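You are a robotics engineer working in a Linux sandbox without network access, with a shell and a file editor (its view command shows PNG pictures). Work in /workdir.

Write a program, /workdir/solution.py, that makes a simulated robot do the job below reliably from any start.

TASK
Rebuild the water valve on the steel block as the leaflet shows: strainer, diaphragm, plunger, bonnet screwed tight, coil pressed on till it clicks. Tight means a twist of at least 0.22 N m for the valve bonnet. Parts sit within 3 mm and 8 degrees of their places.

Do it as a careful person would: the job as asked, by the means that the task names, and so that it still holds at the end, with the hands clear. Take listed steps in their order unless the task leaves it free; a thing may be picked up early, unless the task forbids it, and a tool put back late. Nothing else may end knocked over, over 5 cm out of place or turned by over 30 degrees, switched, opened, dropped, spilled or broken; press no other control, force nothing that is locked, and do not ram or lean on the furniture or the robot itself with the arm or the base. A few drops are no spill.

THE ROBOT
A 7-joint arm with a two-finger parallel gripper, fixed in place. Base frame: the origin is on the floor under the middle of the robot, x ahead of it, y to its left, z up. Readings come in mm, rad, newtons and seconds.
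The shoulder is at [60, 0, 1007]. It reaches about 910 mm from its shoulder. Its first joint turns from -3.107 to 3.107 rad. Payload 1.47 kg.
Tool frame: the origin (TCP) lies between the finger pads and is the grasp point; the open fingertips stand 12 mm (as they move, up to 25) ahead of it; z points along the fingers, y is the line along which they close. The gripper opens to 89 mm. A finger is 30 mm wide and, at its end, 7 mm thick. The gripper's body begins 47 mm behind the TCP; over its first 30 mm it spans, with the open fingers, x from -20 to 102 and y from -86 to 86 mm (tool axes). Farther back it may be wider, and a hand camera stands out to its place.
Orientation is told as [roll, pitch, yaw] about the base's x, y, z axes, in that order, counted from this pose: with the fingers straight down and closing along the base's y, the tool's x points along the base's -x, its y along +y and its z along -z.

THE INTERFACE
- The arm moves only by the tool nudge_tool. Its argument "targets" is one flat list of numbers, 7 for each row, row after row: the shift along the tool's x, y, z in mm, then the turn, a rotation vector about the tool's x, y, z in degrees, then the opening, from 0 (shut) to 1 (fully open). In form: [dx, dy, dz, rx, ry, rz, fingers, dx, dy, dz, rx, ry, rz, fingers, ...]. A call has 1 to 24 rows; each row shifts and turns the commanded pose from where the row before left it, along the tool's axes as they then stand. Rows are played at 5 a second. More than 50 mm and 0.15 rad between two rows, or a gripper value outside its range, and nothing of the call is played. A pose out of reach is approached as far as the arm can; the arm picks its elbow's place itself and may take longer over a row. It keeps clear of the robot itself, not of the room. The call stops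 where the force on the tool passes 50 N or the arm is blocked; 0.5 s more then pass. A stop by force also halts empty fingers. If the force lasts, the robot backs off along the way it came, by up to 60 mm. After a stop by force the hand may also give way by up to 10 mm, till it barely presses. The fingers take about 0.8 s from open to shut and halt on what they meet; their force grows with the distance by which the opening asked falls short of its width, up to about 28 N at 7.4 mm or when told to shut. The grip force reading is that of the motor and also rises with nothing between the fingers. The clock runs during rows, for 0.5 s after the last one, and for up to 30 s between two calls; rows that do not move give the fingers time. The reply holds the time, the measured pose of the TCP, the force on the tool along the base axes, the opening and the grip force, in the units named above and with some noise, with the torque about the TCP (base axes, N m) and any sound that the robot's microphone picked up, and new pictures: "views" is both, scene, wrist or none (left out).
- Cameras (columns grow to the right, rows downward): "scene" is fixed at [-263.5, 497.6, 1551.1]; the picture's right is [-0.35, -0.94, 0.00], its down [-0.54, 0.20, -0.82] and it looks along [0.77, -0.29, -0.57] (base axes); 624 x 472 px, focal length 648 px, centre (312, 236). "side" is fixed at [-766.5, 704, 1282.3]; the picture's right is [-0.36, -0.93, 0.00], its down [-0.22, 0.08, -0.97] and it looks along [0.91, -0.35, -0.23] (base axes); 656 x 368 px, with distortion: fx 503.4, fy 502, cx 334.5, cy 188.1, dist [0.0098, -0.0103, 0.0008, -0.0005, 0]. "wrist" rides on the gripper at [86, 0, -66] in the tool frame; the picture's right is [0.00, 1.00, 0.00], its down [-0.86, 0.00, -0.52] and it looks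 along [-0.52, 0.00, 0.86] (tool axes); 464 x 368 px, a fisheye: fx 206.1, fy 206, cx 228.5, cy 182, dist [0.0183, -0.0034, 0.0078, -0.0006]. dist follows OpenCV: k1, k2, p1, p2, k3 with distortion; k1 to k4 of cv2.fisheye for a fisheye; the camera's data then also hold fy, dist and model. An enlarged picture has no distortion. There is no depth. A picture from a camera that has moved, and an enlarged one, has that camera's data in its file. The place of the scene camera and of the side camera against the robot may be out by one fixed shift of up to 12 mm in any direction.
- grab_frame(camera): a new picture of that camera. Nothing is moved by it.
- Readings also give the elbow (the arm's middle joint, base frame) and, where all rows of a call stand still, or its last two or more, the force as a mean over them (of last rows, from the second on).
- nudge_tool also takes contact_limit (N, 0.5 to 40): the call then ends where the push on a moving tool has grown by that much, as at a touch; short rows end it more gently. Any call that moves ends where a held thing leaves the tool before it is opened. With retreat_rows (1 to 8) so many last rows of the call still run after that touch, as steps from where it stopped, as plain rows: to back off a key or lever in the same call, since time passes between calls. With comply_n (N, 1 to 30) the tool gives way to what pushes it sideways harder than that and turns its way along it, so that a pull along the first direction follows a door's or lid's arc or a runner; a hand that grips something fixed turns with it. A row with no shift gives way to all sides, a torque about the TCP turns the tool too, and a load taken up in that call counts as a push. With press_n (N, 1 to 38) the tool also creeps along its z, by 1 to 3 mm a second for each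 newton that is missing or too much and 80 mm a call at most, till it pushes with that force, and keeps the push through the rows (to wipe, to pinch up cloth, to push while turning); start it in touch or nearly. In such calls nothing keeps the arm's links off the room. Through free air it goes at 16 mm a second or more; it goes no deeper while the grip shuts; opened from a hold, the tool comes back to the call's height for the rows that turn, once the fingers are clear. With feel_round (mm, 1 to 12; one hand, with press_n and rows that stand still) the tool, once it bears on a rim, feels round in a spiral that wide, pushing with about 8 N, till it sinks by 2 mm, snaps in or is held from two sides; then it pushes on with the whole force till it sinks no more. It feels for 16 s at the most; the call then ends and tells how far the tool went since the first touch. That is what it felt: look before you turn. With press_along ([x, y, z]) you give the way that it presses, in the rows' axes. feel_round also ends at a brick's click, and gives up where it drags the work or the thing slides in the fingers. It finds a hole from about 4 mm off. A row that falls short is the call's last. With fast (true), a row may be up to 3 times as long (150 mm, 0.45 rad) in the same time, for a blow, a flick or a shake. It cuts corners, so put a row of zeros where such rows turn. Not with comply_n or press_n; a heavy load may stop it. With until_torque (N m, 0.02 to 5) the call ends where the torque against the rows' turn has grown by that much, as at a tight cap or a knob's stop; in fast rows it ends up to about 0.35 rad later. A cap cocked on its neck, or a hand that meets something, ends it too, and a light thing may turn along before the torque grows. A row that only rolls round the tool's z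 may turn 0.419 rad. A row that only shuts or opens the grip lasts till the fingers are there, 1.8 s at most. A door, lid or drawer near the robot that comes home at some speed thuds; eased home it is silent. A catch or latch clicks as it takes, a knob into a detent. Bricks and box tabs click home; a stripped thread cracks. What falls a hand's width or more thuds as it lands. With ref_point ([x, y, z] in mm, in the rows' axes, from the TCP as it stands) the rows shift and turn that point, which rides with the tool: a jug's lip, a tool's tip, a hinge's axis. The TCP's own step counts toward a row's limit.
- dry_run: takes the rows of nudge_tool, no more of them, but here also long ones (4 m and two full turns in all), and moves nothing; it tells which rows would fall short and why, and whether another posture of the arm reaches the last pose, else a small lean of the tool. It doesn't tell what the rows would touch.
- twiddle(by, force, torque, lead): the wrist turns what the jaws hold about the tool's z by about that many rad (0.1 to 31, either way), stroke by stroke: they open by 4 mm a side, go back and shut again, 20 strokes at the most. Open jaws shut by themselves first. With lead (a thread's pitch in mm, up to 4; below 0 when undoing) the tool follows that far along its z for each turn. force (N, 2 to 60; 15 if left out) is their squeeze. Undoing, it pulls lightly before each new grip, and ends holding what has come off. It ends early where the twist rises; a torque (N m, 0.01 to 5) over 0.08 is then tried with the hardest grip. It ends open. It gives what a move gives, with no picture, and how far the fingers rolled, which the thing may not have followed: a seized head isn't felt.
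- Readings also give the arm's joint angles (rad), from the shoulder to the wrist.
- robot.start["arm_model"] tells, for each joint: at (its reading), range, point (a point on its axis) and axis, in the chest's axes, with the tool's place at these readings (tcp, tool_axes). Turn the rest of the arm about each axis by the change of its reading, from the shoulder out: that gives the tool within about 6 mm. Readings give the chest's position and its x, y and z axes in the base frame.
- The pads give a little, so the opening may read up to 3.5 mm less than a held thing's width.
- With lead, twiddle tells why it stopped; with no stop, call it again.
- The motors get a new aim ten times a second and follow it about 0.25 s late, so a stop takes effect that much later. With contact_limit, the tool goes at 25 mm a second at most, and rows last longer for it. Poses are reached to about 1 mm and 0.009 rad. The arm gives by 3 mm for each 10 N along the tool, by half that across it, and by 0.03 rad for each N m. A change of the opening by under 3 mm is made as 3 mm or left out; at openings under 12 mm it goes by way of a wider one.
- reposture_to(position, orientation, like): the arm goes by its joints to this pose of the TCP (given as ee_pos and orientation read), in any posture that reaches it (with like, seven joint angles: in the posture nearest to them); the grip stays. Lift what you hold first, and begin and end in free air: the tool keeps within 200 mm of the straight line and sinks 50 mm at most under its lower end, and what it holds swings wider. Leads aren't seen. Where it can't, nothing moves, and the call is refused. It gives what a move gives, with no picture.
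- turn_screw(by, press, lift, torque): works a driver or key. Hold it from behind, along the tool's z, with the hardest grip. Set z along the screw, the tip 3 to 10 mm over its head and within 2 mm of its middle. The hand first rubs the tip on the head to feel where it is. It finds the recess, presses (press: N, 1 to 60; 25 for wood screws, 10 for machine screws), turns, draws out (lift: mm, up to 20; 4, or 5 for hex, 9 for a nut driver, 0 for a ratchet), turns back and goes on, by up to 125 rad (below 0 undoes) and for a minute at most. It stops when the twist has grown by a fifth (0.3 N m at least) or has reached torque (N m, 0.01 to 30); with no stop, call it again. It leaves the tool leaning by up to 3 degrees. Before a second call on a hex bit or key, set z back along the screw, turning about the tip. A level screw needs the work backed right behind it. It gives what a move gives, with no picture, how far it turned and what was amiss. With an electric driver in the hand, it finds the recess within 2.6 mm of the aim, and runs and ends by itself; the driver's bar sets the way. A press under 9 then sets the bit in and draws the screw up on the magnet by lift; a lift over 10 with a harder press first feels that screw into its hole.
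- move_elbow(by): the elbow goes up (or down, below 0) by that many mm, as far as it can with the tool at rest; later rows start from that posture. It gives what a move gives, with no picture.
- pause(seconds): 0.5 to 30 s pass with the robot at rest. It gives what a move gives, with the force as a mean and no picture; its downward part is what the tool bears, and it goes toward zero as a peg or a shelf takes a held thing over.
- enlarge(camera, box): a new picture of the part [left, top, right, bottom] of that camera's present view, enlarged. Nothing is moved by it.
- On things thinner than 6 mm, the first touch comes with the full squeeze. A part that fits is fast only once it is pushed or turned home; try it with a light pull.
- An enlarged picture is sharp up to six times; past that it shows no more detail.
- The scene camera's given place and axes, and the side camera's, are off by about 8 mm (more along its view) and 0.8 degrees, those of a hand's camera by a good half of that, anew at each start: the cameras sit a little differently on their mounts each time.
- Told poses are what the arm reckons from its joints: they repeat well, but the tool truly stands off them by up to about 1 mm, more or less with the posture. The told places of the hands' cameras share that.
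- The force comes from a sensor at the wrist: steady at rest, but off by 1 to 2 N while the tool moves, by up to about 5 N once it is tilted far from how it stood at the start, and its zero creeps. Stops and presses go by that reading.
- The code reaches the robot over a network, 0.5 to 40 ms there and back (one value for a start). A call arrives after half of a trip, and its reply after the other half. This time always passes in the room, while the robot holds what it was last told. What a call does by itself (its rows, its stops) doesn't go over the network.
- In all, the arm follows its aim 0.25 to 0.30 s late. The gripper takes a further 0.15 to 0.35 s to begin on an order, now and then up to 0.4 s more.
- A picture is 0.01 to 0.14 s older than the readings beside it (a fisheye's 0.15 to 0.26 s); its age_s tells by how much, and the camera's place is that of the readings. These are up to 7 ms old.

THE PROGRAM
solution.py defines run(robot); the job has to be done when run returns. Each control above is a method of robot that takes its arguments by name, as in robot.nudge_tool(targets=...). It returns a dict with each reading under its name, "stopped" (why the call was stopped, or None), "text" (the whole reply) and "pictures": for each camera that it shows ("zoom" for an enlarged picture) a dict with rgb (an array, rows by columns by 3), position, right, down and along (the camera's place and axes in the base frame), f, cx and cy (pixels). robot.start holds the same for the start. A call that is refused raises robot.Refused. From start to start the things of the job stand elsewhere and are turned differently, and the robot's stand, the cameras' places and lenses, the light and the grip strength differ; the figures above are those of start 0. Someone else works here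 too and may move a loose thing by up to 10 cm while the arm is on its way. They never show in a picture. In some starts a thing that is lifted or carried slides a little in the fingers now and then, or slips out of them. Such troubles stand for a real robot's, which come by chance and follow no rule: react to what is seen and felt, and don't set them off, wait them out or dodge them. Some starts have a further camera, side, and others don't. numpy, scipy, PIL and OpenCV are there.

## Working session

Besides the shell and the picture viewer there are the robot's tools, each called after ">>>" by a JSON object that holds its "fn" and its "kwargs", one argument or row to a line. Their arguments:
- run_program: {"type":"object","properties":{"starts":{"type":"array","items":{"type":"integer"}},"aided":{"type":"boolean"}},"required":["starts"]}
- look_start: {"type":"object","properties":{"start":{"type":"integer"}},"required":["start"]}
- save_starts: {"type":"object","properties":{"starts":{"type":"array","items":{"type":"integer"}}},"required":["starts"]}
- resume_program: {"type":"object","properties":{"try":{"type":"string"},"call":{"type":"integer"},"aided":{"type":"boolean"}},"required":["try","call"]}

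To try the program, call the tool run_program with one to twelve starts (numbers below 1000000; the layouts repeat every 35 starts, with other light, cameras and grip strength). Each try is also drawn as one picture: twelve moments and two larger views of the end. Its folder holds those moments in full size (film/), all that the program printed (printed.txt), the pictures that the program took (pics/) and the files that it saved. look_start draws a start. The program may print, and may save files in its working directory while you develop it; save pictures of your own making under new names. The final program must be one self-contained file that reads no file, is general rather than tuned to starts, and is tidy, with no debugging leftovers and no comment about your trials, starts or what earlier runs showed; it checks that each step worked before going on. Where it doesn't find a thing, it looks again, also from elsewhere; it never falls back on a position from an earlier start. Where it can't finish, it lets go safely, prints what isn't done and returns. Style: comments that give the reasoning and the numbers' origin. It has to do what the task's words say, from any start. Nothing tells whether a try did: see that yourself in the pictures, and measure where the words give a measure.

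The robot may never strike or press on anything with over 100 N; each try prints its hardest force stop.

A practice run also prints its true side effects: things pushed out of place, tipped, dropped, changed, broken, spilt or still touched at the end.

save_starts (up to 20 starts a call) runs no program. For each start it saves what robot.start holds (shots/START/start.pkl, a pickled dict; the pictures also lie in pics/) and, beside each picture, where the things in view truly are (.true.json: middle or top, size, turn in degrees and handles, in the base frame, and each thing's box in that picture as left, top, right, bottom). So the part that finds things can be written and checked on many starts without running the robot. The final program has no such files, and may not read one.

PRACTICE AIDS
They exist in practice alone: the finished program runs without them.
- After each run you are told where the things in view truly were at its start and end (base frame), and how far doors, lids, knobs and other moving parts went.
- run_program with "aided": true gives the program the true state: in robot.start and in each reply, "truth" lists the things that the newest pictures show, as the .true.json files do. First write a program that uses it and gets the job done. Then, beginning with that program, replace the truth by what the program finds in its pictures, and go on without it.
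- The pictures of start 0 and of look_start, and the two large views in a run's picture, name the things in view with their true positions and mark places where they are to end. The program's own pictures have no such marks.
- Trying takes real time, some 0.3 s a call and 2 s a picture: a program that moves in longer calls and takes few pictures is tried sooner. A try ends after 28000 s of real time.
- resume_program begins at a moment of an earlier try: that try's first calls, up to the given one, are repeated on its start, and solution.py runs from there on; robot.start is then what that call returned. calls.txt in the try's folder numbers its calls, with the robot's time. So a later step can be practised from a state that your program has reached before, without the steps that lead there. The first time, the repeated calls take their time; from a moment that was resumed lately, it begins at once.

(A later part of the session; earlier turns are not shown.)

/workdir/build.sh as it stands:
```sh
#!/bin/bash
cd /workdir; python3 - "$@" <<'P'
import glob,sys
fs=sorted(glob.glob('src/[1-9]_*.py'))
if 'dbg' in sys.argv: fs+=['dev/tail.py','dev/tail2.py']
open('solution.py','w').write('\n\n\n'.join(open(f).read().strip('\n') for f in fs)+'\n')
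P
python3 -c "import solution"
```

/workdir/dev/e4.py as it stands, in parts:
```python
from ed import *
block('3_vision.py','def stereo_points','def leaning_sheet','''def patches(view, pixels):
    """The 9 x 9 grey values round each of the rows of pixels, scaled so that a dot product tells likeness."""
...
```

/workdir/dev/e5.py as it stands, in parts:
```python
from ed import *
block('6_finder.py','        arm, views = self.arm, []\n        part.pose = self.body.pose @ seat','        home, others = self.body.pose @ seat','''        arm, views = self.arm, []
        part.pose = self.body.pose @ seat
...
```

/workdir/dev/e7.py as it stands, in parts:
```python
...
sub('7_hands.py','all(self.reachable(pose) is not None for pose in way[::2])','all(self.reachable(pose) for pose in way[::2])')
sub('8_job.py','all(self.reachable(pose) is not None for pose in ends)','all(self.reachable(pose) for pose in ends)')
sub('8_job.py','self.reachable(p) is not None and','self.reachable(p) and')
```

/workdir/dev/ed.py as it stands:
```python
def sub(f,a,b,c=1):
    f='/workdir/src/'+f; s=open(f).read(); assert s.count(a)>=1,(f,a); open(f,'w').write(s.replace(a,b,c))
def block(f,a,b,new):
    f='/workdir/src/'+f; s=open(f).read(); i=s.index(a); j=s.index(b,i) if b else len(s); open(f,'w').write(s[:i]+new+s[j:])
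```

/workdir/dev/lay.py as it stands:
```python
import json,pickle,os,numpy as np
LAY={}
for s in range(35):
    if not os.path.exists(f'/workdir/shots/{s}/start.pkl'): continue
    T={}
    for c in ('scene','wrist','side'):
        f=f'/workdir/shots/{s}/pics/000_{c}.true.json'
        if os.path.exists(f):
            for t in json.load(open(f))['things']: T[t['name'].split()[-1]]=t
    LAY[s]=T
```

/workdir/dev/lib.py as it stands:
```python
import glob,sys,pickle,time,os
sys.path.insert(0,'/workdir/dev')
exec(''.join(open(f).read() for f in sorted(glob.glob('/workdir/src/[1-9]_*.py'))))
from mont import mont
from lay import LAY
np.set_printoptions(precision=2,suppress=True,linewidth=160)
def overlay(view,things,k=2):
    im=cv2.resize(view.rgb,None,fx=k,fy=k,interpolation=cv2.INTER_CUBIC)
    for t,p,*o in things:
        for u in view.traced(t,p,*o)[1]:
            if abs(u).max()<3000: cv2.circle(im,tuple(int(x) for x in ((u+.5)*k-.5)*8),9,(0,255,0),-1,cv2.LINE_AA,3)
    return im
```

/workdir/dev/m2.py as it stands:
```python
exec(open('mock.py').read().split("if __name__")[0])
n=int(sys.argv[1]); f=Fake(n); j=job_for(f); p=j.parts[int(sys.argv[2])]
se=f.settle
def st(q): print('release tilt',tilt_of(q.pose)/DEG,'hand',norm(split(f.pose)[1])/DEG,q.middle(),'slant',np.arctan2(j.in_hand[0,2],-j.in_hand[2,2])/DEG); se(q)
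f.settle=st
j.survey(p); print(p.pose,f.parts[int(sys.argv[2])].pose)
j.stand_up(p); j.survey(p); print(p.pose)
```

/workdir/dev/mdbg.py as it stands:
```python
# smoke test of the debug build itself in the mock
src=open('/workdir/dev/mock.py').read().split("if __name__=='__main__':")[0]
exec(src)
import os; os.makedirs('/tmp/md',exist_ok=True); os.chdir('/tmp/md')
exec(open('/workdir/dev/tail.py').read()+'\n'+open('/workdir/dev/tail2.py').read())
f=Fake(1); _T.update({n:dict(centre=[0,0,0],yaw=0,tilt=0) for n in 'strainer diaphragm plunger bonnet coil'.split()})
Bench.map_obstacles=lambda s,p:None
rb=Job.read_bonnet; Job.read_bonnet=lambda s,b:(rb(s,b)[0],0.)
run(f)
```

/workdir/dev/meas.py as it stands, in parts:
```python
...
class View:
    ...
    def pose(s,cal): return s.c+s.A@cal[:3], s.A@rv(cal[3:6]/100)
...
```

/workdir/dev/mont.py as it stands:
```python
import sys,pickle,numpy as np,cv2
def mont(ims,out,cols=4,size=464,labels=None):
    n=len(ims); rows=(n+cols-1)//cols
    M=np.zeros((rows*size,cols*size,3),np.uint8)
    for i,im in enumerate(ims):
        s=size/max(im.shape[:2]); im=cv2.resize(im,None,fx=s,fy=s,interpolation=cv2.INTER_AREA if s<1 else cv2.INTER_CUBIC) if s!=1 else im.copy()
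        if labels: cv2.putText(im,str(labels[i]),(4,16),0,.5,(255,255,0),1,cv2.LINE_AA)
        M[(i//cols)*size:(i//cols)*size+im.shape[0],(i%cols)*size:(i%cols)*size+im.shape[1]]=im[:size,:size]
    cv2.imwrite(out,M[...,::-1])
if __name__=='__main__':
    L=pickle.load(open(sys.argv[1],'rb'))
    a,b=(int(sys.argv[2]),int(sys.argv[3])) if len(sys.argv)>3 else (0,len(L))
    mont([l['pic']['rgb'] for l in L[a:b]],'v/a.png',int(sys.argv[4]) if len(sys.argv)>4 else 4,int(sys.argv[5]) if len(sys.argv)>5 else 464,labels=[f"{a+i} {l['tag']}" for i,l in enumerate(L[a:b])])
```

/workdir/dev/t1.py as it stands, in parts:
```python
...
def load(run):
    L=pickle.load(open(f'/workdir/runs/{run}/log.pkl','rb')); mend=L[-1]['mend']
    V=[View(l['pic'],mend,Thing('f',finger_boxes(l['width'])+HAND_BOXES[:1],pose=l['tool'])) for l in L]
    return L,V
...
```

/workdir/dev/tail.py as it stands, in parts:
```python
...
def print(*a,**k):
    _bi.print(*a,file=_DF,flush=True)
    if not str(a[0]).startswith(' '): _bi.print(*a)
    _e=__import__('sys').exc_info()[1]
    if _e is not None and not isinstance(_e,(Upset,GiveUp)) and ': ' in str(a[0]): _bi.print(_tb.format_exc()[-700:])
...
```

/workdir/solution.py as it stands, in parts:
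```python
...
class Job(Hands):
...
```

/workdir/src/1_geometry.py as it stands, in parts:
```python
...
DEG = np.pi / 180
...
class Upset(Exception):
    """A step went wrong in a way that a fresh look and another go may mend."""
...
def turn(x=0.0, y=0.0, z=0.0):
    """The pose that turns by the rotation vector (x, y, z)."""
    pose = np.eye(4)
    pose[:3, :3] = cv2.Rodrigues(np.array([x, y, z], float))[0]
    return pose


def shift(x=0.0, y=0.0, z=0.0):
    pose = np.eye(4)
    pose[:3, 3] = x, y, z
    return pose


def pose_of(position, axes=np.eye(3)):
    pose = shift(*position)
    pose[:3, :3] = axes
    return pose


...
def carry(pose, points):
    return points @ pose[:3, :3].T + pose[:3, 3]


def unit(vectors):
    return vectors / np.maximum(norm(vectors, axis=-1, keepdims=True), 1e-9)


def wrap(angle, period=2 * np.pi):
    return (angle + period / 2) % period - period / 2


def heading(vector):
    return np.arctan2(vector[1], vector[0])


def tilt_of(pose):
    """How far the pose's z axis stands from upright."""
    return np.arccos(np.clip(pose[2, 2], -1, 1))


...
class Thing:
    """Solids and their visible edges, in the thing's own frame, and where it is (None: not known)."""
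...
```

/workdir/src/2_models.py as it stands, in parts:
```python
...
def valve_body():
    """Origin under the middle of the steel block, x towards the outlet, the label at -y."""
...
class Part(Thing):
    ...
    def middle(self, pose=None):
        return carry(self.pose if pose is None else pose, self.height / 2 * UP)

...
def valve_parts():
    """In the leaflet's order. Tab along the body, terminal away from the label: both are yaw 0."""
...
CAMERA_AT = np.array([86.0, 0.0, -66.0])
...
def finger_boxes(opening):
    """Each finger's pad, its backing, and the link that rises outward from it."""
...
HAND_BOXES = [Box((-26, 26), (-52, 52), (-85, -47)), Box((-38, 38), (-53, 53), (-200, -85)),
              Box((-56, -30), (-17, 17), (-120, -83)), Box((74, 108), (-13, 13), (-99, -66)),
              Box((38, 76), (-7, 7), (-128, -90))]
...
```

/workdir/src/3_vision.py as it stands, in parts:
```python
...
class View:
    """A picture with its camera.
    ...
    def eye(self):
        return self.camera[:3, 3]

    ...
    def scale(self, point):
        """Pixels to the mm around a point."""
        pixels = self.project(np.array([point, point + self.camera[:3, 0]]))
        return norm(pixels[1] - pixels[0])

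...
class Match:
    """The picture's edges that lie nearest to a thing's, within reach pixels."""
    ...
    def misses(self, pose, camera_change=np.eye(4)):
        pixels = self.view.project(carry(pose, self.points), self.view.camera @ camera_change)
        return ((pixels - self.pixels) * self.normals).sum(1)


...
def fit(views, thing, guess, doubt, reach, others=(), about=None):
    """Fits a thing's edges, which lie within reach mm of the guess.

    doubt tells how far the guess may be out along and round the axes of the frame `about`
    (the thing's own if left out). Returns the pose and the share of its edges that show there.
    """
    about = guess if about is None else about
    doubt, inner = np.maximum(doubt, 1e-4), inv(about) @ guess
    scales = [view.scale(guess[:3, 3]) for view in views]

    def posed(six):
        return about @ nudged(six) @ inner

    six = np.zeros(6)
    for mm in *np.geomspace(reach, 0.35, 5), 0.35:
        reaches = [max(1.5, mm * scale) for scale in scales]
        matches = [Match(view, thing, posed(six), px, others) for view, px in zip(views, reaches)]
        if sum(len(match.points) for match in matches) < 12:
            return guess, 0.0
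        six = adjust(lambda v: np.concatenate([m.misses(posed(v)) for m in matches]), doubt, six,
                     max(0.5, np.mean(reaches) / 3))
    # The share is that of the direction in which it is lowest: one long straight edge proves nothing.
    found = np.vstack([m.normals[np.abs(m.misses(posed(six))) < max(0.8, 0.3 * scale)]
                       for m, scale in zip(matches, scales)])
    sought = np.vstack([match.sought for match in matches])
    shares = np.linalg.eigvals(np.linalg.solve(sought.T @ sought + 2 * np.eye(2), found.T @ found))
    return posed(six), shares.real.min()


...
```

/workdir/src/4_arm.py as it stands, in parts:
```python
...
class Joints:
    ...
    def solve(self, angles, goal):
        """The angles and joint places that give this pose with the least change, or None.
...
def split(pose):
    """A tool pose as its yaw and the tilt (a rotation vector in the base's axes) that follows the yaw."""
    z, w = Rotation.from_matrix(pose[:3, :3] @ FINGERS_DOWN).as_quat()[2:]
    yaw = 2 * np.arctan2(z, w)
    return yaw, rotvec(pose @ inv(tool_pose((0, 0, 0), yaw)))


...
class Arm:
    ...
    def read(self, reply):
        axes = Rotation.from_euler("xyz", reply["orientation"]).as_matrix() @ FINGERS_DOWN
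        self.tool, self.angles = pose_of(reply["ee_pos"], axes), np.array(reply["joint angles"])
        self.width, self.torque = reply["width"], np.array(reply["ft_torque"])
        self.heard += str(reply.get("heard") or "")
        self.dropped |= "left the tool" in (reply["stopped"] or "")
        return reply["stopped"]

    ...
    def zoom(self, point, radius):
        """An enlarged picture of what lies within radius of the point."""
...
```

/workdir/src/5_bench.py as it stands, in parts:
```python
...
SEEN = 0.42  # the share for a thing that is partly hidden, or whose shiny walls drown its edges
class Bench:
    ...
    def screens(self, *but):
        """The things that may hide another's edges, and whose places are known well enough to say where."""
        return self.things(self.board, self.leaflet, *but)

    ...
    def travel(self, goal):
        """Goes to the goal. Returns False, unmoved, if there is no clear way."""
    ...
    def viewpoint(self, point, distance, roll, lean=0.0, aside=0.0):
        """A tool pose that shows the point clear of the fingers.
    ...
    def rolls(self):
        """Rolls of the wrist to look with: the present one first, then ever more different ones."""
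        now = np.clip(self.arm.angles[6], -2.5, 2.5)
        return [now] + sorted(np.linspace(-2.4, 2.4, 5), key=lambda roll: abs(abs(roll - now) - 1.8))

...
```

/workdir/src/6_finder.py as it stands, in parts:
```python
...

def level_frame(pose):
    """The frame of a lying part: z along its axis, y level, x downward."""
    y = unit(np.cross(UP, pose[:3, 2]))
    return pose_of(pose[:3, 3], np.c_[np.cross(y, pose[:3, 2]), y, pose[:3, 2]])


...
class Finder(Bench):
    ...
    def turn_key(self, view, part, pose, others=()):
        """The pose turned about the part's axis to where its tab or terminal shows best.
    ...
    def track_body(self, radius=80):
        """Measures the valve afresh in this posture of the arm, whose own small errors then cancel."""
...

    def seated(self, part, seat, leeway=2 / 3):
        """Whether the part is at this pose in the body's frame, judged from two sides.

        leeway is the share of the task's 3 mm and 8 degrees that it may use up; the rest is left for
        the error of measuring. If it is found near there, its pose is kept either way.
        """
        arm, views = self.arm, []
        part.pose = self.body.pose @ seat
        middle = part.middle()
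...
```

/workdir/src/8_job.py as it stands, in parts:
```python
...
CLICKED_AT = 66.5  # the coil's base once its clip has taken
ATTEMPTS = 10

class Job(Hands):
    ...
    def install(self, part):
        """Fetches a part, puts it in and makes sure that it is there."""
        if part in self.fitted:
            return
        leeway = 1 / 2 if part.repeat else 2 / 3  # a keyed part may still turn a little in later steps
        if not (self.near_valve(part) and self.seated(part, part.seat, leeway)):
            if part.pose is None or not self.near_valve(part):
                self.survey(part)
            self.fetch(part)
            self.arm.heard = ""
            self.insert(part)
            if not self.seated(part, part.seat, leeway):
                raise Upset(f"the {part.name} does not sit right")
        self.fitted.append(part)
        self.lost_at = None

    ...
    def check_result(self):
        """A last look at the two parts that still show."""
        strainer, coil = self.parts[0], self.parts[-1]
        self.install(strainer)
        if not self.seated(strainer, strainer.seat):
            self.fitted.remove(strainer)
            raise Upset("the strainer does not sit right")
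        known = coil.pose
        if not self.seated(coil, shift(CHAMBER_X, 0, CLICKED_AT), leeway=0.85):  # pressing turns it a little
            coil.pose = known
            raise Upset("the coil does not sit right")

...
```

View /workdir/v/a.png

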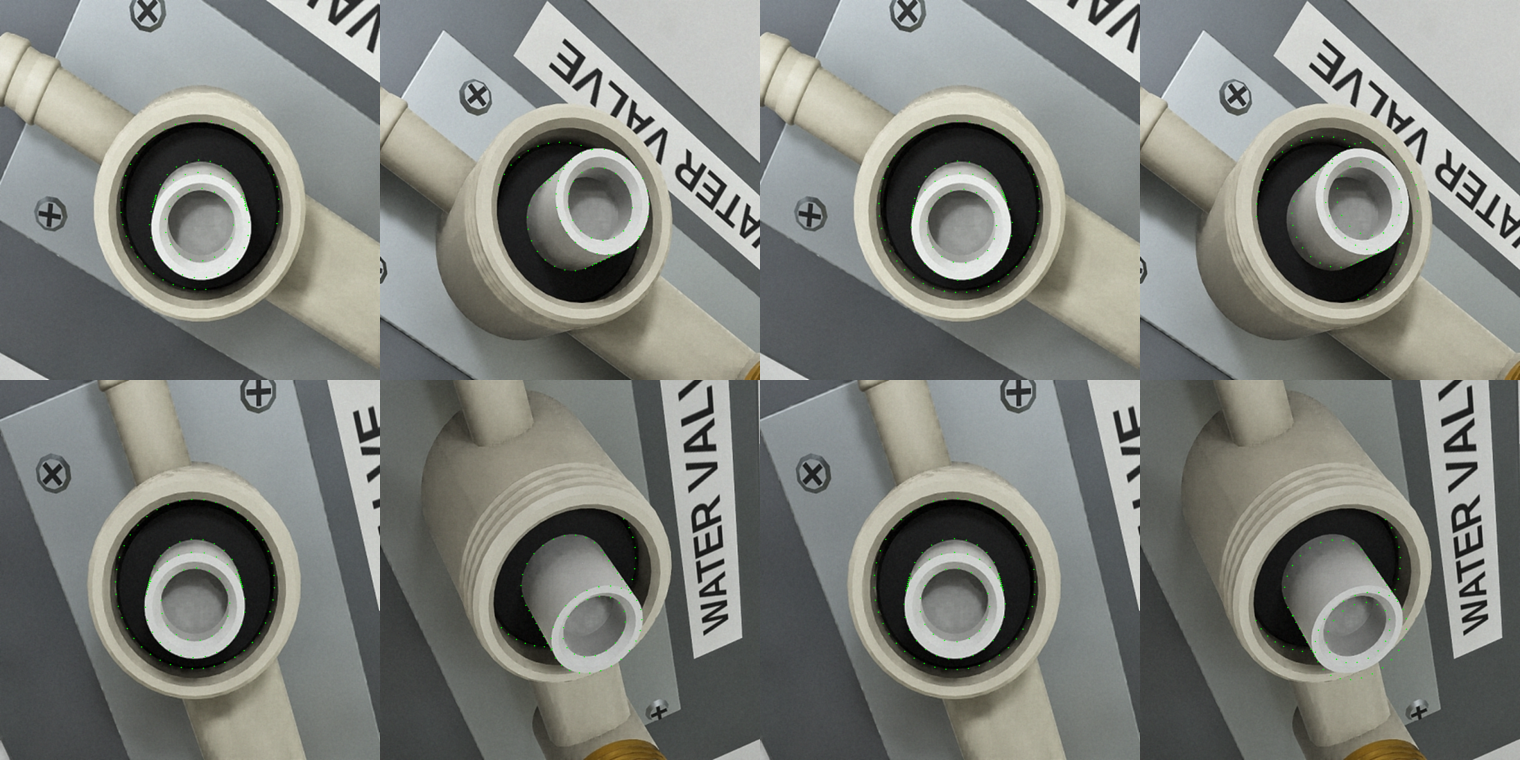

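```bash
cd /workdir/dev && cat t1.py | head -30; cat > t31.py <<'P'
exec(open('/workdir/dev/lib.py').read())
CEN=dict(strainer=13.3,diaphragm=10,plunger=14,bonnet=28,coil=14)
def mkview(l):
    return View(l['pic'],l['mend'],Thing("fingers",finger_boxes(l['width'])+HAND_BOXES[:1],pose=l['tool']))
def flat(p,z): return shift(*p[:2,3],z)@turn(z=heading(p[:3,0]))
def shares(views,thing,pose,others,tol):
    out=[]
    for v in views:
        sc=v.scale(pose[:3,3]); m=Match(v,thing,pose,max(1.5,(tol+.05)*sc),others)
        f=m.normals[np.abs(m.misses(pose))<max(.8,tol*sc)] if len(m.points) else np.zeros((0,2))
        out.append(np.linalg.eigvals(np.linalg.solve(m.sought.T@m.sought+2*np.eye(2),f.T@f)).real.min())
    return out
R=[]
for d in sorted(glob.glob('/workdir/runs/02[679]_start*')):
    if not os.path.exists(d+'/log.pkl'): continue
    L=pickle.load(open(d+'/log.pkl','rb'))
    for i,l in enumerate(L):
        F=[f for f in l['fits'] if f['doubt'][3]==.06]
        if len(F)!=3: continue
        things={t.name:t for t in valve_parts()+[valve_body()]}; part=things[F[0]['name']]; others=[]
        for n,p in F[0]['others']: things[n].pose=p; others.append(things[n])
        v0,v1=mkview(L[i-2]),mkview(l); b0,b1=[flat(L[k]['fits'][-1]['pose'],l['table']) for k in (i-3,i-1)]
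        v0.told=b1@inv(b0)@v0.told
        t=l['truth'].get(part.name)
        R.append(dict(run=d[-11:],i=i,name=part.name,rows=[dict(z=part.middle(f['pose'])[2]-part.middle(F[0]['guess'])[2],pooled=f['share'],s3=shares([v0,v1],part,f['pose'],others,.3),s5=shares([v0,v1],part,f['pose'],others,.5)) for f in F],tz=t and t['centre'][2]))
pickle.dump(R,open('/tmp/R.pkl','wb')); print(len(R))
P
python3 t31.py && python3 - <<'P'
import pickle,numpy as np
R=pickle.load(open('/tmp/R.pkl','rb'))
rules=dict(pooled=lambda r:r['pooled'],min3=lambda r:min(r['s3']),mean3=lambda r:np.mean(r['s3']),min5=lambda r:min(r['s5']),mean5=lambda r:np.mean(r['s5']))
for n in 'strainer diaphragm plunger bonnet coil'.split():
    for k,f in rules.items():
        Q=[x for x in R if x['name']==n]; B=[max(x['rows'],key=f) for x in Q]; z=np.array([b['z'] for b in B]); s=np.array([f(b) for b in B])
        mg=[f(b)-max([f(r) for r in x['rows'] if abs(r['z'])>2] or [0]) for b,x in zip(B,Q)]
        print(f'{n:10}{k:7} n{len(Q)} z {z.min():.1f}..{z.max():.1f} sd {z.std():.2f} share min {s.min():.2f} med {np.median(s):.2f} margin min {np.sort(mg)[:3].round(2)}')
P
```

```text
exec(open('/workdir/dev/lib.py').read())
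def load(run):
    L=pickle.load(open(f'/workdir/runs/{run}/log.pkl','rb')); mend=L[-1]['mend']
    V=[View(l['pic'],mend,Thing('f',finger_boxes(l['width'])+HAND_BOXES[:1],pose=l['tool'])) for l in L]
    return L,V
if __name__=='__main__':
  ims=[]
  for run in sys.argv[1:]:
    L,V=load(run)
    for a,b in ((0,1),(2,3)):
        P=stereo_points(V[a],V[b]); im=cv2.resize(V[a].rgb,None,fx=2,fy=2)
        for p,u in zip(P,V[a].project(P)):
            cv2.circle(im,tuple(int(x) for x in u*2),2,(255,0,0) if p[2]>770 else (0,255,0) if p[2]>730 else (0,0,255),-1)
        ims.append(im)
  mont(ims,'/workdir/v/a.png',2,800)
182
strainer  pooled  n79 z -0.9..1.6 sd 0.48 share min 0.56 med 0.84 margin min [0.   0.02 0.1 ]
strainer  min3    n79 z -0.9..6.3 sd 0.81 share min 0.32 med 0.78 margin min [0.   0.18 0.22]
strainer  mean3   n79 z -0.9..1.3 sd 0.45 share min 0.51 med 0.82 margin min [0.1  0.11 0.12]
strainer  min5    n79 z -0.9..6.3 sd 0.81 share min 0.37 med 0.87 margin min [0.   0.   0.03]
strainer  mean5   n79 z -0.9..1.2 sd 0.45 share min 0.56 med 0.89 margin min [0.01 0.02 0.09]
diaphragm pooled  n20 z -1.7..1.2 sd 0.63 share min 0.78 med 0.90 margin min [0.09 0.09 0.11]
diaphragm min3    n20 z -1.7..1.2 sd 0.63 share min 0.61 med 0.87 margin min [0.12 0.2  0.25]
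diaphragm mean3   n20 z -1.7..1.2 sd 0.63 share min 0.75 med 0.88 margin min [0.09 0.13 0.15]
diaphragm min5    n20 z -1.7..1.0 sd 0.60 share min 0.87 med 0.91 margin min [0.15 0.17 0.18]
diaphragm mean5   n20 z -1.7..1.0 sd 0.60 share min 0.90 med 0.93 margin min [0.08 0.08 0.1 ]
plunger   pooled  n20 z -2.0..1.2 sd 0.59 share min 0.81 med 0.88 margin min [0.07 0.15 0.26]
plunger   min3    n20 z -2.0..1.2 sd 0.60 share min 0.70 med 0.84 margin min [0.22 0.32 0.36]
plunger   mean3   n20 z -2.0..1.2 sd 0.59 share min 0.79 med 0.85 margin min [0.09 0.2  0.32]
plunger   min5    n20 z -2.0..1.1 sd 0.58 share min 0.76 med 0.86 margin min [0.09 0.27 0.28]
plunger   mean5   n20 z -2.0..1.1 sd 0.59 share min 0.84 med 0.89 margin min [0.06 0.15 0.26]
bonnet    pooled  n22 z -0.6..3.0 sd 0.76 share min 0.14 med 0.64 margin min [0.  0.  0.1]
bonnet    min3    n22 z -0.6..2.6 sd 0.68 share min 0.13 med 0.57 margin min [0.   0.02 0.19]
bonnet    mean3   n22 z -0.6..2.6 sd 0.69 share min 0.14 med 0.61 margin min [0.   0.01 0.09]
bonnet    min5    n22 z -0.6..2.8 sd 0.74 share min 0.20 med 0.73 margin min [0.   0.05 0.25]
bonnet    mean5   n22 z -0.6..2.6 sd 0.69 share min 0.21 med 0.76 margin min [0.   0.03 0.2 ]
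coil      pooled  n41 z -0.7..2.3 sd 0.57 share min 0.59 med 0.81 margin min [0.   0.02 0.02]
coil      min3    n41 z -0.7..2.5 sd 0.72 share min 0.37 med 0.74 margin min [0.   0.   0.05]
coil      mean3   n41 z -0.7..1.7 sd 0.52 share min 0.58 med 0.79 margin min [0.01 0.03 0.03]
coil      min5    n41 z -0.7..2.3 sd 0.58 share min 0.62 med 0.85 margin min [0.   0.08 0.17]
coil      mean5   n41 z -0.7..2.3 sd 0.57 share min 0.73 med 0.88 margin min [0.  0.1 0.1]
```

```bash
cd /workdir/dev && python3 - <<'P'
from ed import *
sub('3_vision.py','''    six = np.zeros(6)
    for mm in *np.geomspace(reach, 0.35, 5), 0.35:
''','''    six, fine = np.zeros(6), 0.3 if len(views) == 1 else 0.5  # the arm's error differs from view to view
    for mm in *np.geomspace(reach, fine + 0.05, 5), fine + 0.05:
''')
sub('3_vision.py','max(0.8, 0.3 * scale)','max(0.8, fine * scale)')
block('6_finder.py','    def seated(',None,'''    def fit_seated(self, views, part, home):
        """The pose and share of a part that is at home, or caught up to some 8 mm above it, or turned."""
        others = self.screens(part)
        tries = [fit(views, part, shift(z=rise) @ home, SEAT_DOUBT, 2.5, others) for rise in (0, 3, 7)]
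        pose, share = max(tries, key=lambda entry: entry[1])
        if part.repeat:
            turned, better = fit(views, part, self.turn_key(views[0], part, pose, others), SEAT_DOUBT, 2.5, others)
            pose, share = (turned, better) if better > share else (pose, share)
        return pose, share

    def seated(self, part, seat, turn_limit):
        """Whether the part is at this pose in the body's frame, judged from two sides.

        If it is found near there, its pose is kept either way.
        """
        arm, views = self.arm, []
        part.pose = self.body.pose @ seat
        middle = part.middle()
        # One view from above and a slanting one. It takes some 28 degrees between them to tell the height.
        for distance, lean in (170, 0), (150, 30 * DEG):
            poses = [self.viewpoint(middle, distance, roll, lean, aside)
                     for roll in self.rolls() for aside in ((0, 1, -1) if lean else (0,))]
            for view in views:
                poses.sort(key=lambda pose: max(unit(carry(pose, CAMERA_AT) - middle) @ unit(view.eye - middle),
                                                np.cos(28 * DEG)))
            if not any(self.travel(pose) for pose in poses):
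                raise Upset(f"there is no clear view of the {part.name}")
            before = self.body.pose
            self.track_body(95)
            for view in views:  # the earlier view keeps its place against the valve
                view.told = self.body.pose @ inv(before) @ view.told
            views.append(arm.zoom(part.middle(self.body.pose @ seat), part.size + 12))
        home = self.body.pose @ seat
        pose, share = self.fit_seated(views, part, home)
        part.pose, self.lost_at = pose if share > SEEN else None, home[:3, 3]
        off = inv(home) @ pose
        x, y, z = part.middle(off) - part.middle(np.eye(4))
        turned = part.repeat and abs(wrap(heading(off[:3, 0]), part.repeat)) > turn_limit
        # Two thirds of the task's 3 mm and 8 degrees; the rest is left for the error of measuring.
        return share > SEEN and np.hypot(x, y) < 2 and -3 < z < 2 and tilt_of(off) < 5.3 * DEG and not turned
''')
sub('6_finder.py','''def level_frame(pose):''','''SEAT_DOUBT = [2, 2, 2, .06, .06, .1]  # how far a part that was put in may be off its seat, along and round x, y, z


def level_frame(pose):''')
sub('8_job.py','''        leeway = 1 / 2 if part.repeat else 2 / 3  # a keyed part may still turn a little in later steps
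''','')
sub('8_job.py','part.seat, leeway)','part.seat, TURN_AT_FIRST)',9)
sub('8_job.py','self.seated(strainer, strainer.seat)','self.seated(strainer, strainer.seat, TURN_AT_LAST)')
sub('8_job.py','CLICKED_AT), leeway=0.85):  # pressing turns it a little','CLICKED_AT), TURN_AT_LAST):')
sub('8_job.py','ATTEMPTS = 10','''# How far a tab or terminal may be turned, of the task's 8 degrees. Later steps and measuring each add about 1.
TURN_AT_FIRST, TURN_AT_LAST = 4 * DEG, 7 * DEG
ATTEMPTS = 10''')
P
cat > t32.py <<'P'
exec(open('/workdir/dev/t31.py').read().split('R=[]')[0])
import random; random.seed(1); R=[]
for d in sorted(glob.glob('/workdir/runs/02[679]_start*')):
    if not os.path.exists(d+'/log.pkl'): continue
    L=pickle.load(open(d+'/log.pkl','rb')); cnt=0
    for i,l in enumerate(L):
        F=[f for f in l['fits'] if f['doubt'][3]==.06]
        if len(F)!=3: continue
        cnt+=1
        if '029' in d and cnt>3: break
        things={t.name:t for t in valve_parts()+[valve_body()]}; part=things[F[0]['name']]; others=[]
        for n,p in F[0]['others']: things[n].pose=p; others.append(things[n])
        v0,v1=mkview(L[i-2]),mkview(l); b0,b1=[flat(L[k]['fits'][-1]['pose'],l['table']) for k in (i-3,i-1)]
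        v0.told=b1@inv(b0)@v0.told
        home=pose_of(F[0]['guess'][:3,3],b1[:3,:3]); me=type('x',(Finder,),dict(__init__=lambda s:None,screens=lambda s,*a:others))()
        row=[]
        for dz,dy in (0,0),(random.choice([3.5,5,8]),0),(0,random.choice([9,-14,25,-45,90])*DEG):
            if dy and not part.repeat: continue
            h=shift(z=-dz)@home@turn(z=-dy); pose,sh=me.fit_seated([v0,v1],part,h); off=inv(h)@pose
            x,y,z=part.middle(off)-part.middle(np.eye(4)); yw=wrap(heading(off[:3,0]),part.repeat)/DEG if part.repeat else 0
            ok=sh>SEEN and np.hypot(x,y)<2 and -3<z<2 and tilt_of(off)<5.3*DEG and abs(yw)<4
            R.append((part.name,dz,dy,ok,z-dz,sh))
            if ok!=(not dz and not dy) or (dy and abs(wrap(yw*DEG-dy,part.repeat))>5*DEG): print(d[-11:],i,part.name,dz,round(dy/DEG),ok,f'sh {sh:.2f} xy {np.hypot(x,y):.1f} z {z:.1f} tilt {tilt_of(off)/DEG:.1f} yaw {yw:.1f}',l['truth'].get(part.name,{}).get('centre'),flush=True)
for n in 'strainer diaphragm plunger bonnet coil'.split():
    Q=np.array([r[3:] for r in R if r[0]==n and not r[1] and not r[2]],float); print(n,len(Q),Q[:,0].sum(),Q[:,1].min().round(1),Q[:,1].max().round(1),Q[:,2].min().round(2))
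P
timeout 570 python3 t32.py
```

```text
026_start11 54 diaphragm 3.5 0 True sh 0.96 xy 0.5 z 1.9 tilt 0.7 yaw 0.0 [688.0, 192.0, 804.0]
026_start11 117 coil 0 0 False sh 0.82 xy 0.5 z 2.1 tilt 0.9 yaw 0.9 [684.0, 193.0, 831.0]
026_start17 74 bonnet 0 0 False sh 0.83 xy 0.8 z 2.6 tilt 0.1 yaw 0.0 [612.0, 224.0, 829.0]
/026_start4 43 diaphragm 3.5 0 True sh 0.96 xy 0.4 z 1.7 tilt 0.2 yaw 0.0 [659.0, 266.0, 804.0]
027_start22 69 bonnet 0 0 False sh 0.24 xy 1.3 z -0.8 tilt 1.4 yaw 0.0 [602.0, 80.0, 767.0]
027_start22 138 coil 0 0 False sh 0.93 xy 0.3 z -0.6 tilt 0.3 yaw -4.5 [727.0, 148.0, 830.0]
strainer 52 52.0 -0.9 1.3 0.86
diaphragm 20 20.0 -1.8 1.0 0.93
plunger 20 20.0 -2.0 1.2 0.89
bonnet 22 20.0 -0.8 2.6 0.24
coil 41 39.0 -0.6 2.1 0.76
```

```bash
cd /workdir && ./build.sh dbg && cat >> solution.py <<'P'
_ins=Job.insert; _once=set()
def _wrong(self,part):
    seat=part.seat
    if part.repeat and part.name not in _once: _once.add(part.name); part.seat=seat@turn(z=10*DEG)
    try: _ins(self,part)
    finally: part.seat=seat
Job.insert=_wrong
P
cd dev && sed -e "s#^f=Fake(1);#exec(open('/workdir/solution.py').read().split('Job.bears_twist=_b')[1]); f=Fake(1);#" mdbg.py > /tmp/m2.py && timeout 300 python3 -u /tmp/m2.py 2>&1 | tail -8 | cut -c1-200
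```

```text
fit the strainer: the strainer does not sit right
fit the coil: the coil does not sit right
The valve is rebuilt.
real 43.957494258880615 robot 422.0999999999881
```

>>> {"fn": "run_program", "kwargs": {
  "starts": [38,41,69,103,44,30],
  "aided": true
}}

```text
start 38: the program ran to its end; ended at 794 s after 507 calls; force stops 0; side effects: none; picture: runs/030_start38/film.png
truly, at the start (base frame, mm): water valve body middle [721.0, 209.0, 778.0], turned 137.0 degrees; inlet strainer middle [539.0, 317.0, 759.0], turned 1.0 degrees; valve diaphragm middle [491.0, 273.0, 768.0], turned -25.0 degrees; valve plunger middle [418.0, 237.0, 772.0], turned 79.0 degrees; valve bonnet middle [511.0, 193.0, 781.0], turned -13.0 degrees; solenoid coil middle [430.0, 189.0, 772.0], turned -27.0 degrees; valve parts board middle [488.0, 226.0, 757.0], turned 171.0 degrees
truly, at the end (base frame, mm): water valve body middle [720.0, 209.0, 778.0], turned 137.0 degrees; inlet strainer middle [751.0, 181.0, 805.0], turned -43.0 degrees; valve diaphragm middle [705.0, 223.0, 804.0], turned -32.0 degrees; valve plunger middle [706.0, 223.0, 821.0], turned 72.0 degrees; valve bonnet middle [705.0, 223.0, 821.0], turned -80.0 degrees; solenoid coil middle [703.0, 220.0, 830.0], turned 136.0 degrees; water valve leaflet middle [693.0, -10.0, 883.0], turned 179.0 degrees; valve parts board middle [488.0, 226.0, 757.0], turned 171.0 degrees; carrot top middle [497.0, -218.0, 762.0], turned -150.0 degrees; lemon peel middle [535.0, -240.0, 763.0], turned 90.0 degrees; scrap saucer middle [510.0, -240.0, 760.0], turned 0.0 degrees
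truly, parts that move: pizza box lid flap turns from 90 (shut) to 0 (open) degrees: 0 at the start, 0 to 0 on the way, 0 at the end
fit the strainer: the strainer does not sit right
MOVED [217] bonnet [511.0, 194.0, 781.0] -> [534.0, 239.0, 781.0] t90 tcp [489.5, 269.4, 814.0]
fit the coil: the coil does not go in
The valve is rebuilt.
real 741.4192156791687 robot 793.7

start 41: the program ran to its end; ended at 875 s after 528 calls; force stops 2, the hardest at 50 N; side effects: none; picture: runs/030_start41/film.png
truly, at the start (base frame, mm): water valve body middle [712.0, 124.0, 778.0], turned 167.0 degrees; inlet strainer middle [556.0, 160.0, 771.0], turned 179.0 degrees; valve diaphragm middle [502.0, 177.0, 768.0], turned -105.0 degrees; valve plunger middle [434.0, 163.0, 772.0], turned 179.0 degrees; valve bonnet middle [532.0, 112.0, 781.0], turned 57.0 degrees; solenoid coil middle [436.0, 96.0, 772.0], turned -55.0 degrees
truly, at the end (base frame, mm): water valve body middle [710.0, 124.0, 778.0], turned 167.0 degrees; inlet strainer middle [750.0, 114.0, 805.0], turned 167.0 degrees; valve diaphragm middle [691.0, 128.0, 804.0], turned -95.0 degrees; valve plunger middle [691.0, 128.0, 821.0], turned -161.0 degrees; valve bonnet middle [691.0, 128.0, 822.0], turned -86.0 degrees; solenoid coil middle [690.0, 126.0, 831.0], turned -13.0 degrees; water valve leaflet middle [710.0, -85.0, 883.0], turned -174.0 degrees; valve parts board middle [493.0, 128.0, 757.0], turned 179.0 degrees
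truly, parts that move: pizza box lid flap turns from 90 (shut) to 0 (open) degrees: 0 at the start, 0 to 0 on the way, 0 at the end
MOVED [70] bonnet [532.0, 112.0, 781.0] -> [470.0, 141.0, 775.0] t114 tcp [560.4, 161.2, 843.4]
MOVED [70] coil [436.0, 96.0, 772.0] -> [431.0, 95.0, 772.0] t0 tcp [560.4, 161.2, 843.4]
fit the strainer: the move was stopped (stopped in row 5: the held thing left the tool; the commanded pose is now the measured one)
fit the strainer: the strainer does not sit right
fit the plunger: the move was stopped (stopped in row 7: the held thing left the tool; the commanded pose is now the measured one)
fit the coil: the move was stopped (stopped in row 6: the held thing left the tool; the commanded pose is now the measured one)
press the coil home: the coil has not clicked
press the coil home: the coil has not clicked
press the coil home: the coil has not clicked
press the coil home: the move was stopped (stopped in row 2: the held thing left the tool; the commanded pose is now the measured one)
press the coil home: the coil has not clicked
press the coil home: the coil has not clicked
press the coil home: the coil has not clicked
press the coil home: the move was stopped (stopped in row 19: the force on the tool passed its limit at 50 N (the readings are from after the stop); the commanded pose is now the measured one)
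press the coil home: the coil has not clicked
press the coil home: the move was stopped (stopped in row 17: the force on the tool passed its limit at 50 N (the readings are from after the stop); the commanded pose is now the measured one)
Stopped: 10 attempts to press the coil home failed. Not done: press the coil home, check the result, take the hand away.
real 851.7422125339508 robot 875.2

start 69: the program ran to its end; ended at 680 s after 485 calls; force stops 0; side effects: none; picture: runs/030_start69/film.png
truly, at the start (base frame, mm): water valve body middle [728.0, 217.0, 778.0], turned 62.0 degrees; inlet strainer middle [373.0, 91.0, 759.0], turned 137.0 degrees; valve diaphragm middle [497.0, 217.0, 768.0], turned -177.0 degrees; valve plunger middle [420.0, 195.0, 772.0], turned 88.0 degrees; valve bonnet middle [545.0, 157.0, 786.0], turned -177.0 degrees; solenoid coil middle [460.0, 152.0, 772.0], turned -177.0 degrees; valve parts board middle [499.0, 183.0, 757.0], turned -177.0 degrees
truly, at the end (base frame, mm): water valve body middle [727.0, 217.0, 778.0], turned 62.0 degrees; inlet strainer middle [707.0, 179.0, 805.0], turned 61.0 degrees; valve diaphragm middle [736.0, 234.0, 803.0], turned 129.0 degrees; valve plunger middle [736.0, 234.0, 820.0], turned 145.0 degrees; valve bonnet middle [736.0, 234.0, 821.0], turned 37.0 degrees; solenoid coil middle [734.0, 236.0, 830.0], turned 62.0 degrees; water valve leaflet middle [671.0, -51.0, 883.0], turned -176.0 degrees; valve parts board middle [499.0, 183.0, 757.0], turned -177.0 degrees
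truly, parts that move: pizza box lid flap turns from 90 (shut) to 0 (open) degrees: 0 at the start, 0 to 0 on the way, 0 at the end; pizza box left lid wing turns from 90 (shut) to 0 (open) degrees: 0 at the start, 0 to 0 on the way, 0 at the end
fit the strainer: the strainer does not sit right
fit the coil: the move was stopped (stopped in row 5: the held thing left the tool; the commanded pose is now the measured one)
The valve is rebuilt.
real 668.5969972610474 robot 679.8

start 103: the program ran to its end; ended at 782 s after 518 calls; force stops 0; side effects: none; picture: runs/030_start103/film.png
truly, at the start (base frame, mm): water valve body middle [631.0, 205.0, 778.0], turned -150.0 degrees; inlet strainer middle [450.0, 309.0, 771.0], turned -167.0 degrees; valve diaphragm middle [390.0, 295.0, 768.0], turned -167.0 degrees; valve plunger middle [330.0, 186.0, 772.0], turned 15.0 degrees; valve bonnet middle [423.0, 236.0, 781.0], turned 169.0 degrees; solenoid coil middle [365.0, 225.0, 772.0], turned -167.0 degrees; water valve leaflet middle [560.0, -20.0, 883.0], turned 175.0 degrees; carrot top middle [397.0, -218.0, 762.0], turned -150.0 degrees; scrap saucer middle [410.0, -240.0, 760.0], turned 0.0 degrees; lemon peel middle [435.0, -240.0, 763.0], turned 90.0 degrees; celery stub middle [398.0, -260.0, 762.0], turned -30.0 degrees; valve parts board middle [398.0, 262.0, 757.0], turned -167.0 degrees; dish sponge middle [674.0, -228.0, 766.0]
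truly, at the end (base frame, mm): water valve body middle [679.0, 230.0, 778.0], turned -150.0 degrees; inlet strainer middle [716.0, 251.0, 805.0], turned 32.0 degrees; valve diaphragm middle [662.0, 220.0, 804.0], turned -160.0 degrees; valve plunger middle [662.0, 221.0, 820.0], turned 4.0 degrees; valve bonnet middle [662.0, 220.0, 821.0], turned 167.0 degrees; solenoid coil middle [663.0, 218.0, 830.0], turned -151.0 degrees; water valve leaflet middle [560.0, -20.0, 883.0], turned 175.0 degrees; valve parts board middle [398.0, 262.0, 757.0], turned -167.0 degrees
truly, parts that move: spray bottle trigger turns from 0 (shut) to 20 (open) degrees: -0 at the start, -0 to -0 on the way, -0 at the end; pizza box lid flap turns from 90 (shut) to 0 (open) degrees: 0 at the start, 0 to 0 on the way, 0 at the end; pizza box lid turns from 90 (shut) to 0 (open) degrees: 0 at the start, 0 to 0 on the way, 0 at the end; pizza box left lid wing turns from 90 (shut) to 0 (open) degrees: 0 at the start, 0 to 0 on the way, 0 at the end
MOVED [42] body [631.0, 205.0, 778.0] -> [680.0, 231.0, 778.0] t0 tcp [595.6, 134.3, 860.2]
find the valve and the parts: the valve is not where it was
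MOVED [134] bonnet [423.0, 236.0, 781.0] -> [409.0, 217.0, 775.0] t114 tcp [453.9, 311.9, 816.0]
fit the strainer: the strainer does not sit right
fit the coil: the coil does not sit right
The valve is rebuilt.
real 735.8874413967133 robot 782.2

start 44: the program ran to its end; ended at 573 s after 420 calls; force stops 0; side effects: none; picture: runs/030_start44/film.png
truly, at the start (base frame, mm): water valve body middle [331.0, 452.0, 778.0], turned -144.0 degrees; inlet strainer middle [445.0, 306.0, 771.0], turned 14.0 degrees; valve diaphragm middle [502.0, 283.0, 768.0], turned -39.0 degrees; valve plunger middle [548.0, 245.0, 772.0], turned -39.0 degrees; valve bonnet middle [507.0, 359.0, 786.0], turned -39.0 degrees; solenoid coil middle [573.0, 306.0, 772.0], turned -39.0 degrees; valve parts board middle [524.0, 309.0, 757.0], turned -39.0 degrees
truly, at the end (base frame, mm): water valve body middle [331.0, 451.0, 778.0], turned -144.0 degrees; inlet strainer middle [365.0, 475.0, 805.0], turned 35.0 degrees; valve diaphragm middle [315.0, 439.0, 804.0], turned -45.0 degrees; valve plunger middle [315.0, 439.0, 821.0], turned -45.0 degrees; valve bonnet middle [314.0, 439.0, 821.0], turned -130.0 degrees; solenoid coil middle [316.0, 437.0, 830.0], turned -144.0 degrees; water valve leaflet middle [498.0, 625.0, 883.0], turned -48.0 degrees; valve parts board middle [524.0, 309.0, 757.0], turned -39.0 degrees
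truly, parts that move: pizza box lid flap turns from 90 (shut) to 0 (open) degrees: 0 at the start, 0 to 0 on the way, 0 at the end
fit the strainer: the strainer does not sit right
fit the coil: the coil does not sit right
press the coil home: the move was stopped (stopped in row 4: the held thing left the tool; the commanded pose is now the measured one)
The valve is rebuilt.
real 559.9453148841858 robot 573.4

start 30: the program ran to its end; ended at 558 s after 380 calls; force stops 0; side effects: none; picture: runs/030_start30/film.png
truly, at the start (base frame, mm): water valve body middle [713.0, 294.0, 778.0], turned -179.0 degrees; inlet strainer middle [563.0, 246.0, 771.0], turned -179.0 degrees; valve diaphragm middle [501.0, 245.0, 768.0], turned -179.0 degrees; valve plunger middle [533.0, 249.0, 772.0], turned -8.0 degrees; valve bonnet middle [547.0, 184.0, 786.0], turned -179.0 degrees; solenoid coil middle [462.0, 182.0, 772.0], turned -179.0 degrees; valve parts board middle [501.0, 211.0, 757.0], turned -179.0 degrees
truly, at the end (base frame, mm): water valve body middle [713.0, 294.0, 778.0], turned -179.0 degrees; inlet strainer middle [756.0, 295.0, 805.0], turned -179.0 degrees; valve diaphragm middle [693.0, 294.0, 804.0], turned -180.0 degrees; valve plunger middle [693.0, 295.0, 821.0], turned -10.0 degrees; valve bonnet middle [693.0, 294.0, 821.0], turned 105.0 degrees; solenoid coil middle [693.0, 291.0, 830.0], turned 180.0 degrees; water valve leaflet middle [691.0, 10.0, 883.0], turned 175.0 degrees; valve parts board middle [501.0, 211.0, 757.0], turned -179.0 degrees; dirty plate middle [765.0, 120.0, 516.0], turned 40.0 degrees; dish sponge middle [718.0, -208.0, 766.0]
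truly, parts that move: pizza box left lid wing turns from 90 (shut) to 0 (open) degrees: 0 at the start, 0 to 0 on the way, 0 at the end; pizza box lid flap turns from 90 (shut) to 0 (open) degrees: 0 at the start, 0 to 0 on the way, 0 at the end
fit the strainer: the strainer does not sit right
fit the coil: the coil does not sit right
The valve is rebuilt.
real 513.0631458759308 robot 558.0
```

```bash
cd /workdir/runs/030_start41 && awk '/survey coil/{f=1} f' dbg.txt | head -60 | cut -c1-230; cat /workdir/dev/show.py
```

```text
  [566s pic 140 cpu 0.1] survey coil 
      move: gap [-1.48  1.08  0.15] [-0.17 -0.11 -0.37] q [-0.16 -0.24  0.36  2.52 -0.04  0.95 -0.78] dq [ 0.01 -0.   -0.02  0.   -0.01 -0.   -0.  ]
  [573s pic 141 cpu 0.3] measure coil 0.79 err [-0.81  0.2  -0.78] y-52.7/-54.0 t1.1/0
  [582s pic 143 cpu 0.4] measure coil 0.80 err [-0.93 -0.44 -1.44] y-54.0/-54.0 t0.5/0
    stance coil 0.85 rise 0.6 lean 0.4 err [-0.72  0.24 -0.85] y-53.0/-54.0 t0.3/0
  [588s pic 143 cpu 0.9] take coil w31.6 tilt 9 q7 -0.53
  [588s pic 143 cpu 1.2] fetch coil 
  [588s pic 144 cpu 0.3] see_in_hand [0.74, 0.74, 0.74] w31.6 in_hand [ 1.92 -0.76 35.14] sl-8.8 seat [262.98  49.97 -41.29] err [-1.44 -0.74 -0.72] y-54.3/-54.0 t0.3/0 TH[ 3.85  1.11 19.94]
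      [592] nudge_tool stopped: stopped in row 6: the held thing left the tool; the commanded pose is  F=[1.0, -0.1, -0.5] T=[-0.01, 0.17, -0.01]
      [592] HEARD thud
fit the coil: the move was stopped (stopped in row 6: the held thing left the tool; the commanded pose is now the measured one)
  [597s pic 144 cpu 0.0] recover 
  [599s pic 146 cpu 0.4] measure coil 0.78 err [ 0.41  1.32 -0.4 ] y86.7/-92.0 t0.9/180
  [599s pic 146 cpu 0.9] hunt coil err [ 0.41  1.32 -0.4 ] y86.7/-92.0 t0.9/180
  [599s pic 146 cpu 1.0] survey coil 
  [608s pic 147 cpu 0.4] measure coil 0.87 err [ 0.22  0.32 -0.61] y87.5/-92.0 t0.1/180
  [616s pic 149 cpu 0.4] measure coil 0.59 err [ 0.45  0.36 -0.89] y87.4/-92.0 t0.2/180
    stance coil 0.77 rise 0.3 lean 0.0 err [ 0.23  0.35 -0.62] y87.5/-92.0 t0.2/180
  [622s pic 149 cpu 1.0] take coil w32.0 tilt 0 q7 -2.70
  [622s pic 149 cpu 1.3] fetch coil 
  [622s pic 150 cpu 0.3] see_in_hand [0.57, 0.56, 0.52] w32.0 in_hand [-0.35  0.58 34.06] sl0.3 seat [126.17  48.73 -41.65] err [ 0.45 -0.03 -1.06] y87.9/-92.0 t0.1/180 TH[ 3.17  0.56 19.01]
  [635s pic 151 cpu 0.3] see_in_hand [0.54, 0.54, 0.49] w32.0 in_hand [-1.13  0.29 33.68] sl0.4 seat [-0.33 -0.98 39.52] err [ 0.33  0.25 -0.89] y167.1/-13.0 t0.1/180 TH[ 2.28  0.5  18.81]
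  [635s pic 152 cpu 0.0] track_body 0.89 [711.61 124.04 749.79] y166.8 t0.0
  [645s pic 152 cpu 1.0] insert coil tilt 0 q7 1.93
  [646s pic 153 cpu 0.0] track_body 0.78 [711.86 122.9  749.79] y166.6 t0.0
  [648s pic 155 cpu 0.0] track_body 0.78 [711.97 123.36 749.79] y166.8 t0.0
  [648s pic 156 cpu 0.7] seated coil True [0.76, 0.77, 0.58, 0.76] [-0.07 -0.16 -0.72] y0.2 t0.3 err [-0.12  0.21 -0.11] y167.0/-14.0 t0.3/180
  [652s pic 157 cpu 0.0] track_body 0.89 [711.84 123.76 749.79] y166.8 t0.0
      [655] nudge_tool stopped: stopped in row 10: the force on the tool changed by as much as was ask F=[0.9, 0.2, 0.8] T=[-0.07, 0.16, -0.01]
      [660] nudge_tool stopped: stopped in row 21: the force on the tool changed by as much as was ask F=[1.2, -0.1, -0.2] T=[0.0, 0.18, -0.01]
press the coil home: the coil has not clicked
      move: gap [-0.68  1.36 -0.1 ] [0.23 0.29 0.29] q [ 0.36  0.65 -0.24  1.21  0.14  1.3   1.93] dq [ 0.01 -0.01 -0.    0.01 -0.01 -0.    0.01]
  [672s pic 157 cpu 0.0] recover 
  [678s pic 158 cpu 0.0] track_body 0.89 [709.46 123.85 749.79] y167.1 t0.0
      [681] nudge_tool stopped: stopped in row 12: the force on the tool changed by as much as was ask F=[1.5, -0.1, 0.5] T=[0.0, 0.16, -0.01]
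      [685] nudge_tool stopped: stopped in row 19: the force on the tool changed by as much as was ask F=[0.7, -0.1, 2.2] T=[-0.05, 0.23, -0.02]
press the coil home: the coil has not clicked
  [697s pic 158 cpu 0.0] recover 
  [703s pic 159 cpu 0.0] track_body 0.89 [709.75 123.99 749.79] y167.1 t0.0
      [705] nudge_tool stopped: stopped in row 10: the force on the tool changed by as much as was ask F=[0.9, 0.0, 0.2] T=[-0.04, 0.2, -0.02]
      [710] nudge_tool stopped: stopped in row 21: the force on the tool changed by as much as was ask F=[1.6, 0.4, 0.6] T=[-0.08, 0.16, -0.01]
      [716] nudge_tool stopped: stopped in row 24: the force on the tool changed by as much as was ask F=[1.3, -0.1, 1.9] T=[-0.05, 0.3, 0.01]
press the coil home: the coil has not clicked
  [722s pic 159 cpu 0.0] recover 
      move: gap [-0.35 -1.4   0.69] [ 0.29 -0.11  0.05] q [ 0.36  0.69 -0.24  1.33  0.16  1.14  1.91] dq [ 0.    0.   -0.    0.    0.   -0.01  0.  ]
  [729s pic 160 cpu 0.0] track_body 0.89 [709.7  123.91 749.79] y167.1 t0.0
      [731] nudge_tool stopped: stopped in row 11: the force on the tool changed by as much as was ask F=[1.0, 0.4, 0.5] T=[-0.1, 0.2, -0.01]
      [736] nudge_tool stopped: stopped in row 21: the force on the tool changed by as much as was ask F=[1.8, 0.2, 0.9] T=[-0.06, 0.17, 0.0]
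      [737] nudge_tool stopped: stopped in row 2: the held thing left the tool; the commanded pose is  F=[1.7, -0.1, 1.9] T=[-0.07, 0.17, -0.02]
press the coil home: the move was stopped (stopped in row 2: the held thing left the tool; the commanded pose is now the measured one)
  [741s pic 160 cpu 0.0] recover 
  [746s pic 161 cpu 0.0] track_body 0.89 [709.95 124.1  749.79] y167.0 t0.0
      [748] nudge_tool stopped: stopped in row 11: the force on the tool changed by as much as was ask F=[1.4, 0.5, 0.8] T=[-0.08, 0.17, 0.0]
      [753] nudge_tool stopped: stopped in row 20: the force on the tool changed by as much as was ask F=[1.6, 0.6, 1.2] T=[-0.08, 0.17, -0.01]
      [758] nudge_tool stopped: stopped in row 24: the force on the tool changed by as much as was ask F=[0.9, 0.6, 1.7] T=[-0.09, 0.22, -0.01]
press the coil home: the coil has not clicked
  [764s pic 161 cpu 0.0] recover 
  [770s pic 162 cpu 0.0] track_body 0.90 [709.84 123.82 749.79] y167.1 t0.0
      [772] nudge_tool stopped: stopped in row 10: the force on the tool changed by as much as was ask F=[1.0, 0.6, 0.6] T=[-0.11, 0.24, -0.01]
      [777] nudge_tool stopped: stopped in row 22: the force on the tool changed by as much as was ask F=[0.9, 0.5, 2.9] T=[-0.04, 0.24, -0.03]
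from t1 import *
# show.py run i j ... : pictures with their best fit drawn
L,V=load(sys.argv[1]); ims=[];lab=[]
P={p.name:p for p in valve_parts()}; P['valve body']=valve_body()
idx=[]
for a in sys.argv[2:]:
    idx+=list(range(int(a.split('-')[0]),int(a.split('-')[-1])+1))
for i in idx:
    l=L[i]; v=V[i]; F=l['fits'] or (L[i+2]['fits'] if i+2<len(L) and len(L[i+2]['fits'])==3 else [])
    th=[]
    if F:
        f=max(F,key=lambda f:f['share']); oth=[]
        for n,p in f['others']:
            if n in P: o=__import__('copy').copy(P[n]); o.pose=p; oth.append(o)
        t=P[f['name']]; t.squeeze=l['width']/16 if f['name']=='diaphragm' and l['width']<15 else 1
        th=[(t,f['pose'],oth)]
    ims.append(overlay(v,th)); lab.append(f"{i} "+(f"{f['name']} {f['share']:.2f}" if F else ''))
n=len(ims); c=2 if n<=4 else 3 if n<=6 else 4 if n<=12 else 6
mont(ims,'/workdir/v/a.png',c,1800//c if c>2 else 700,lab)
```

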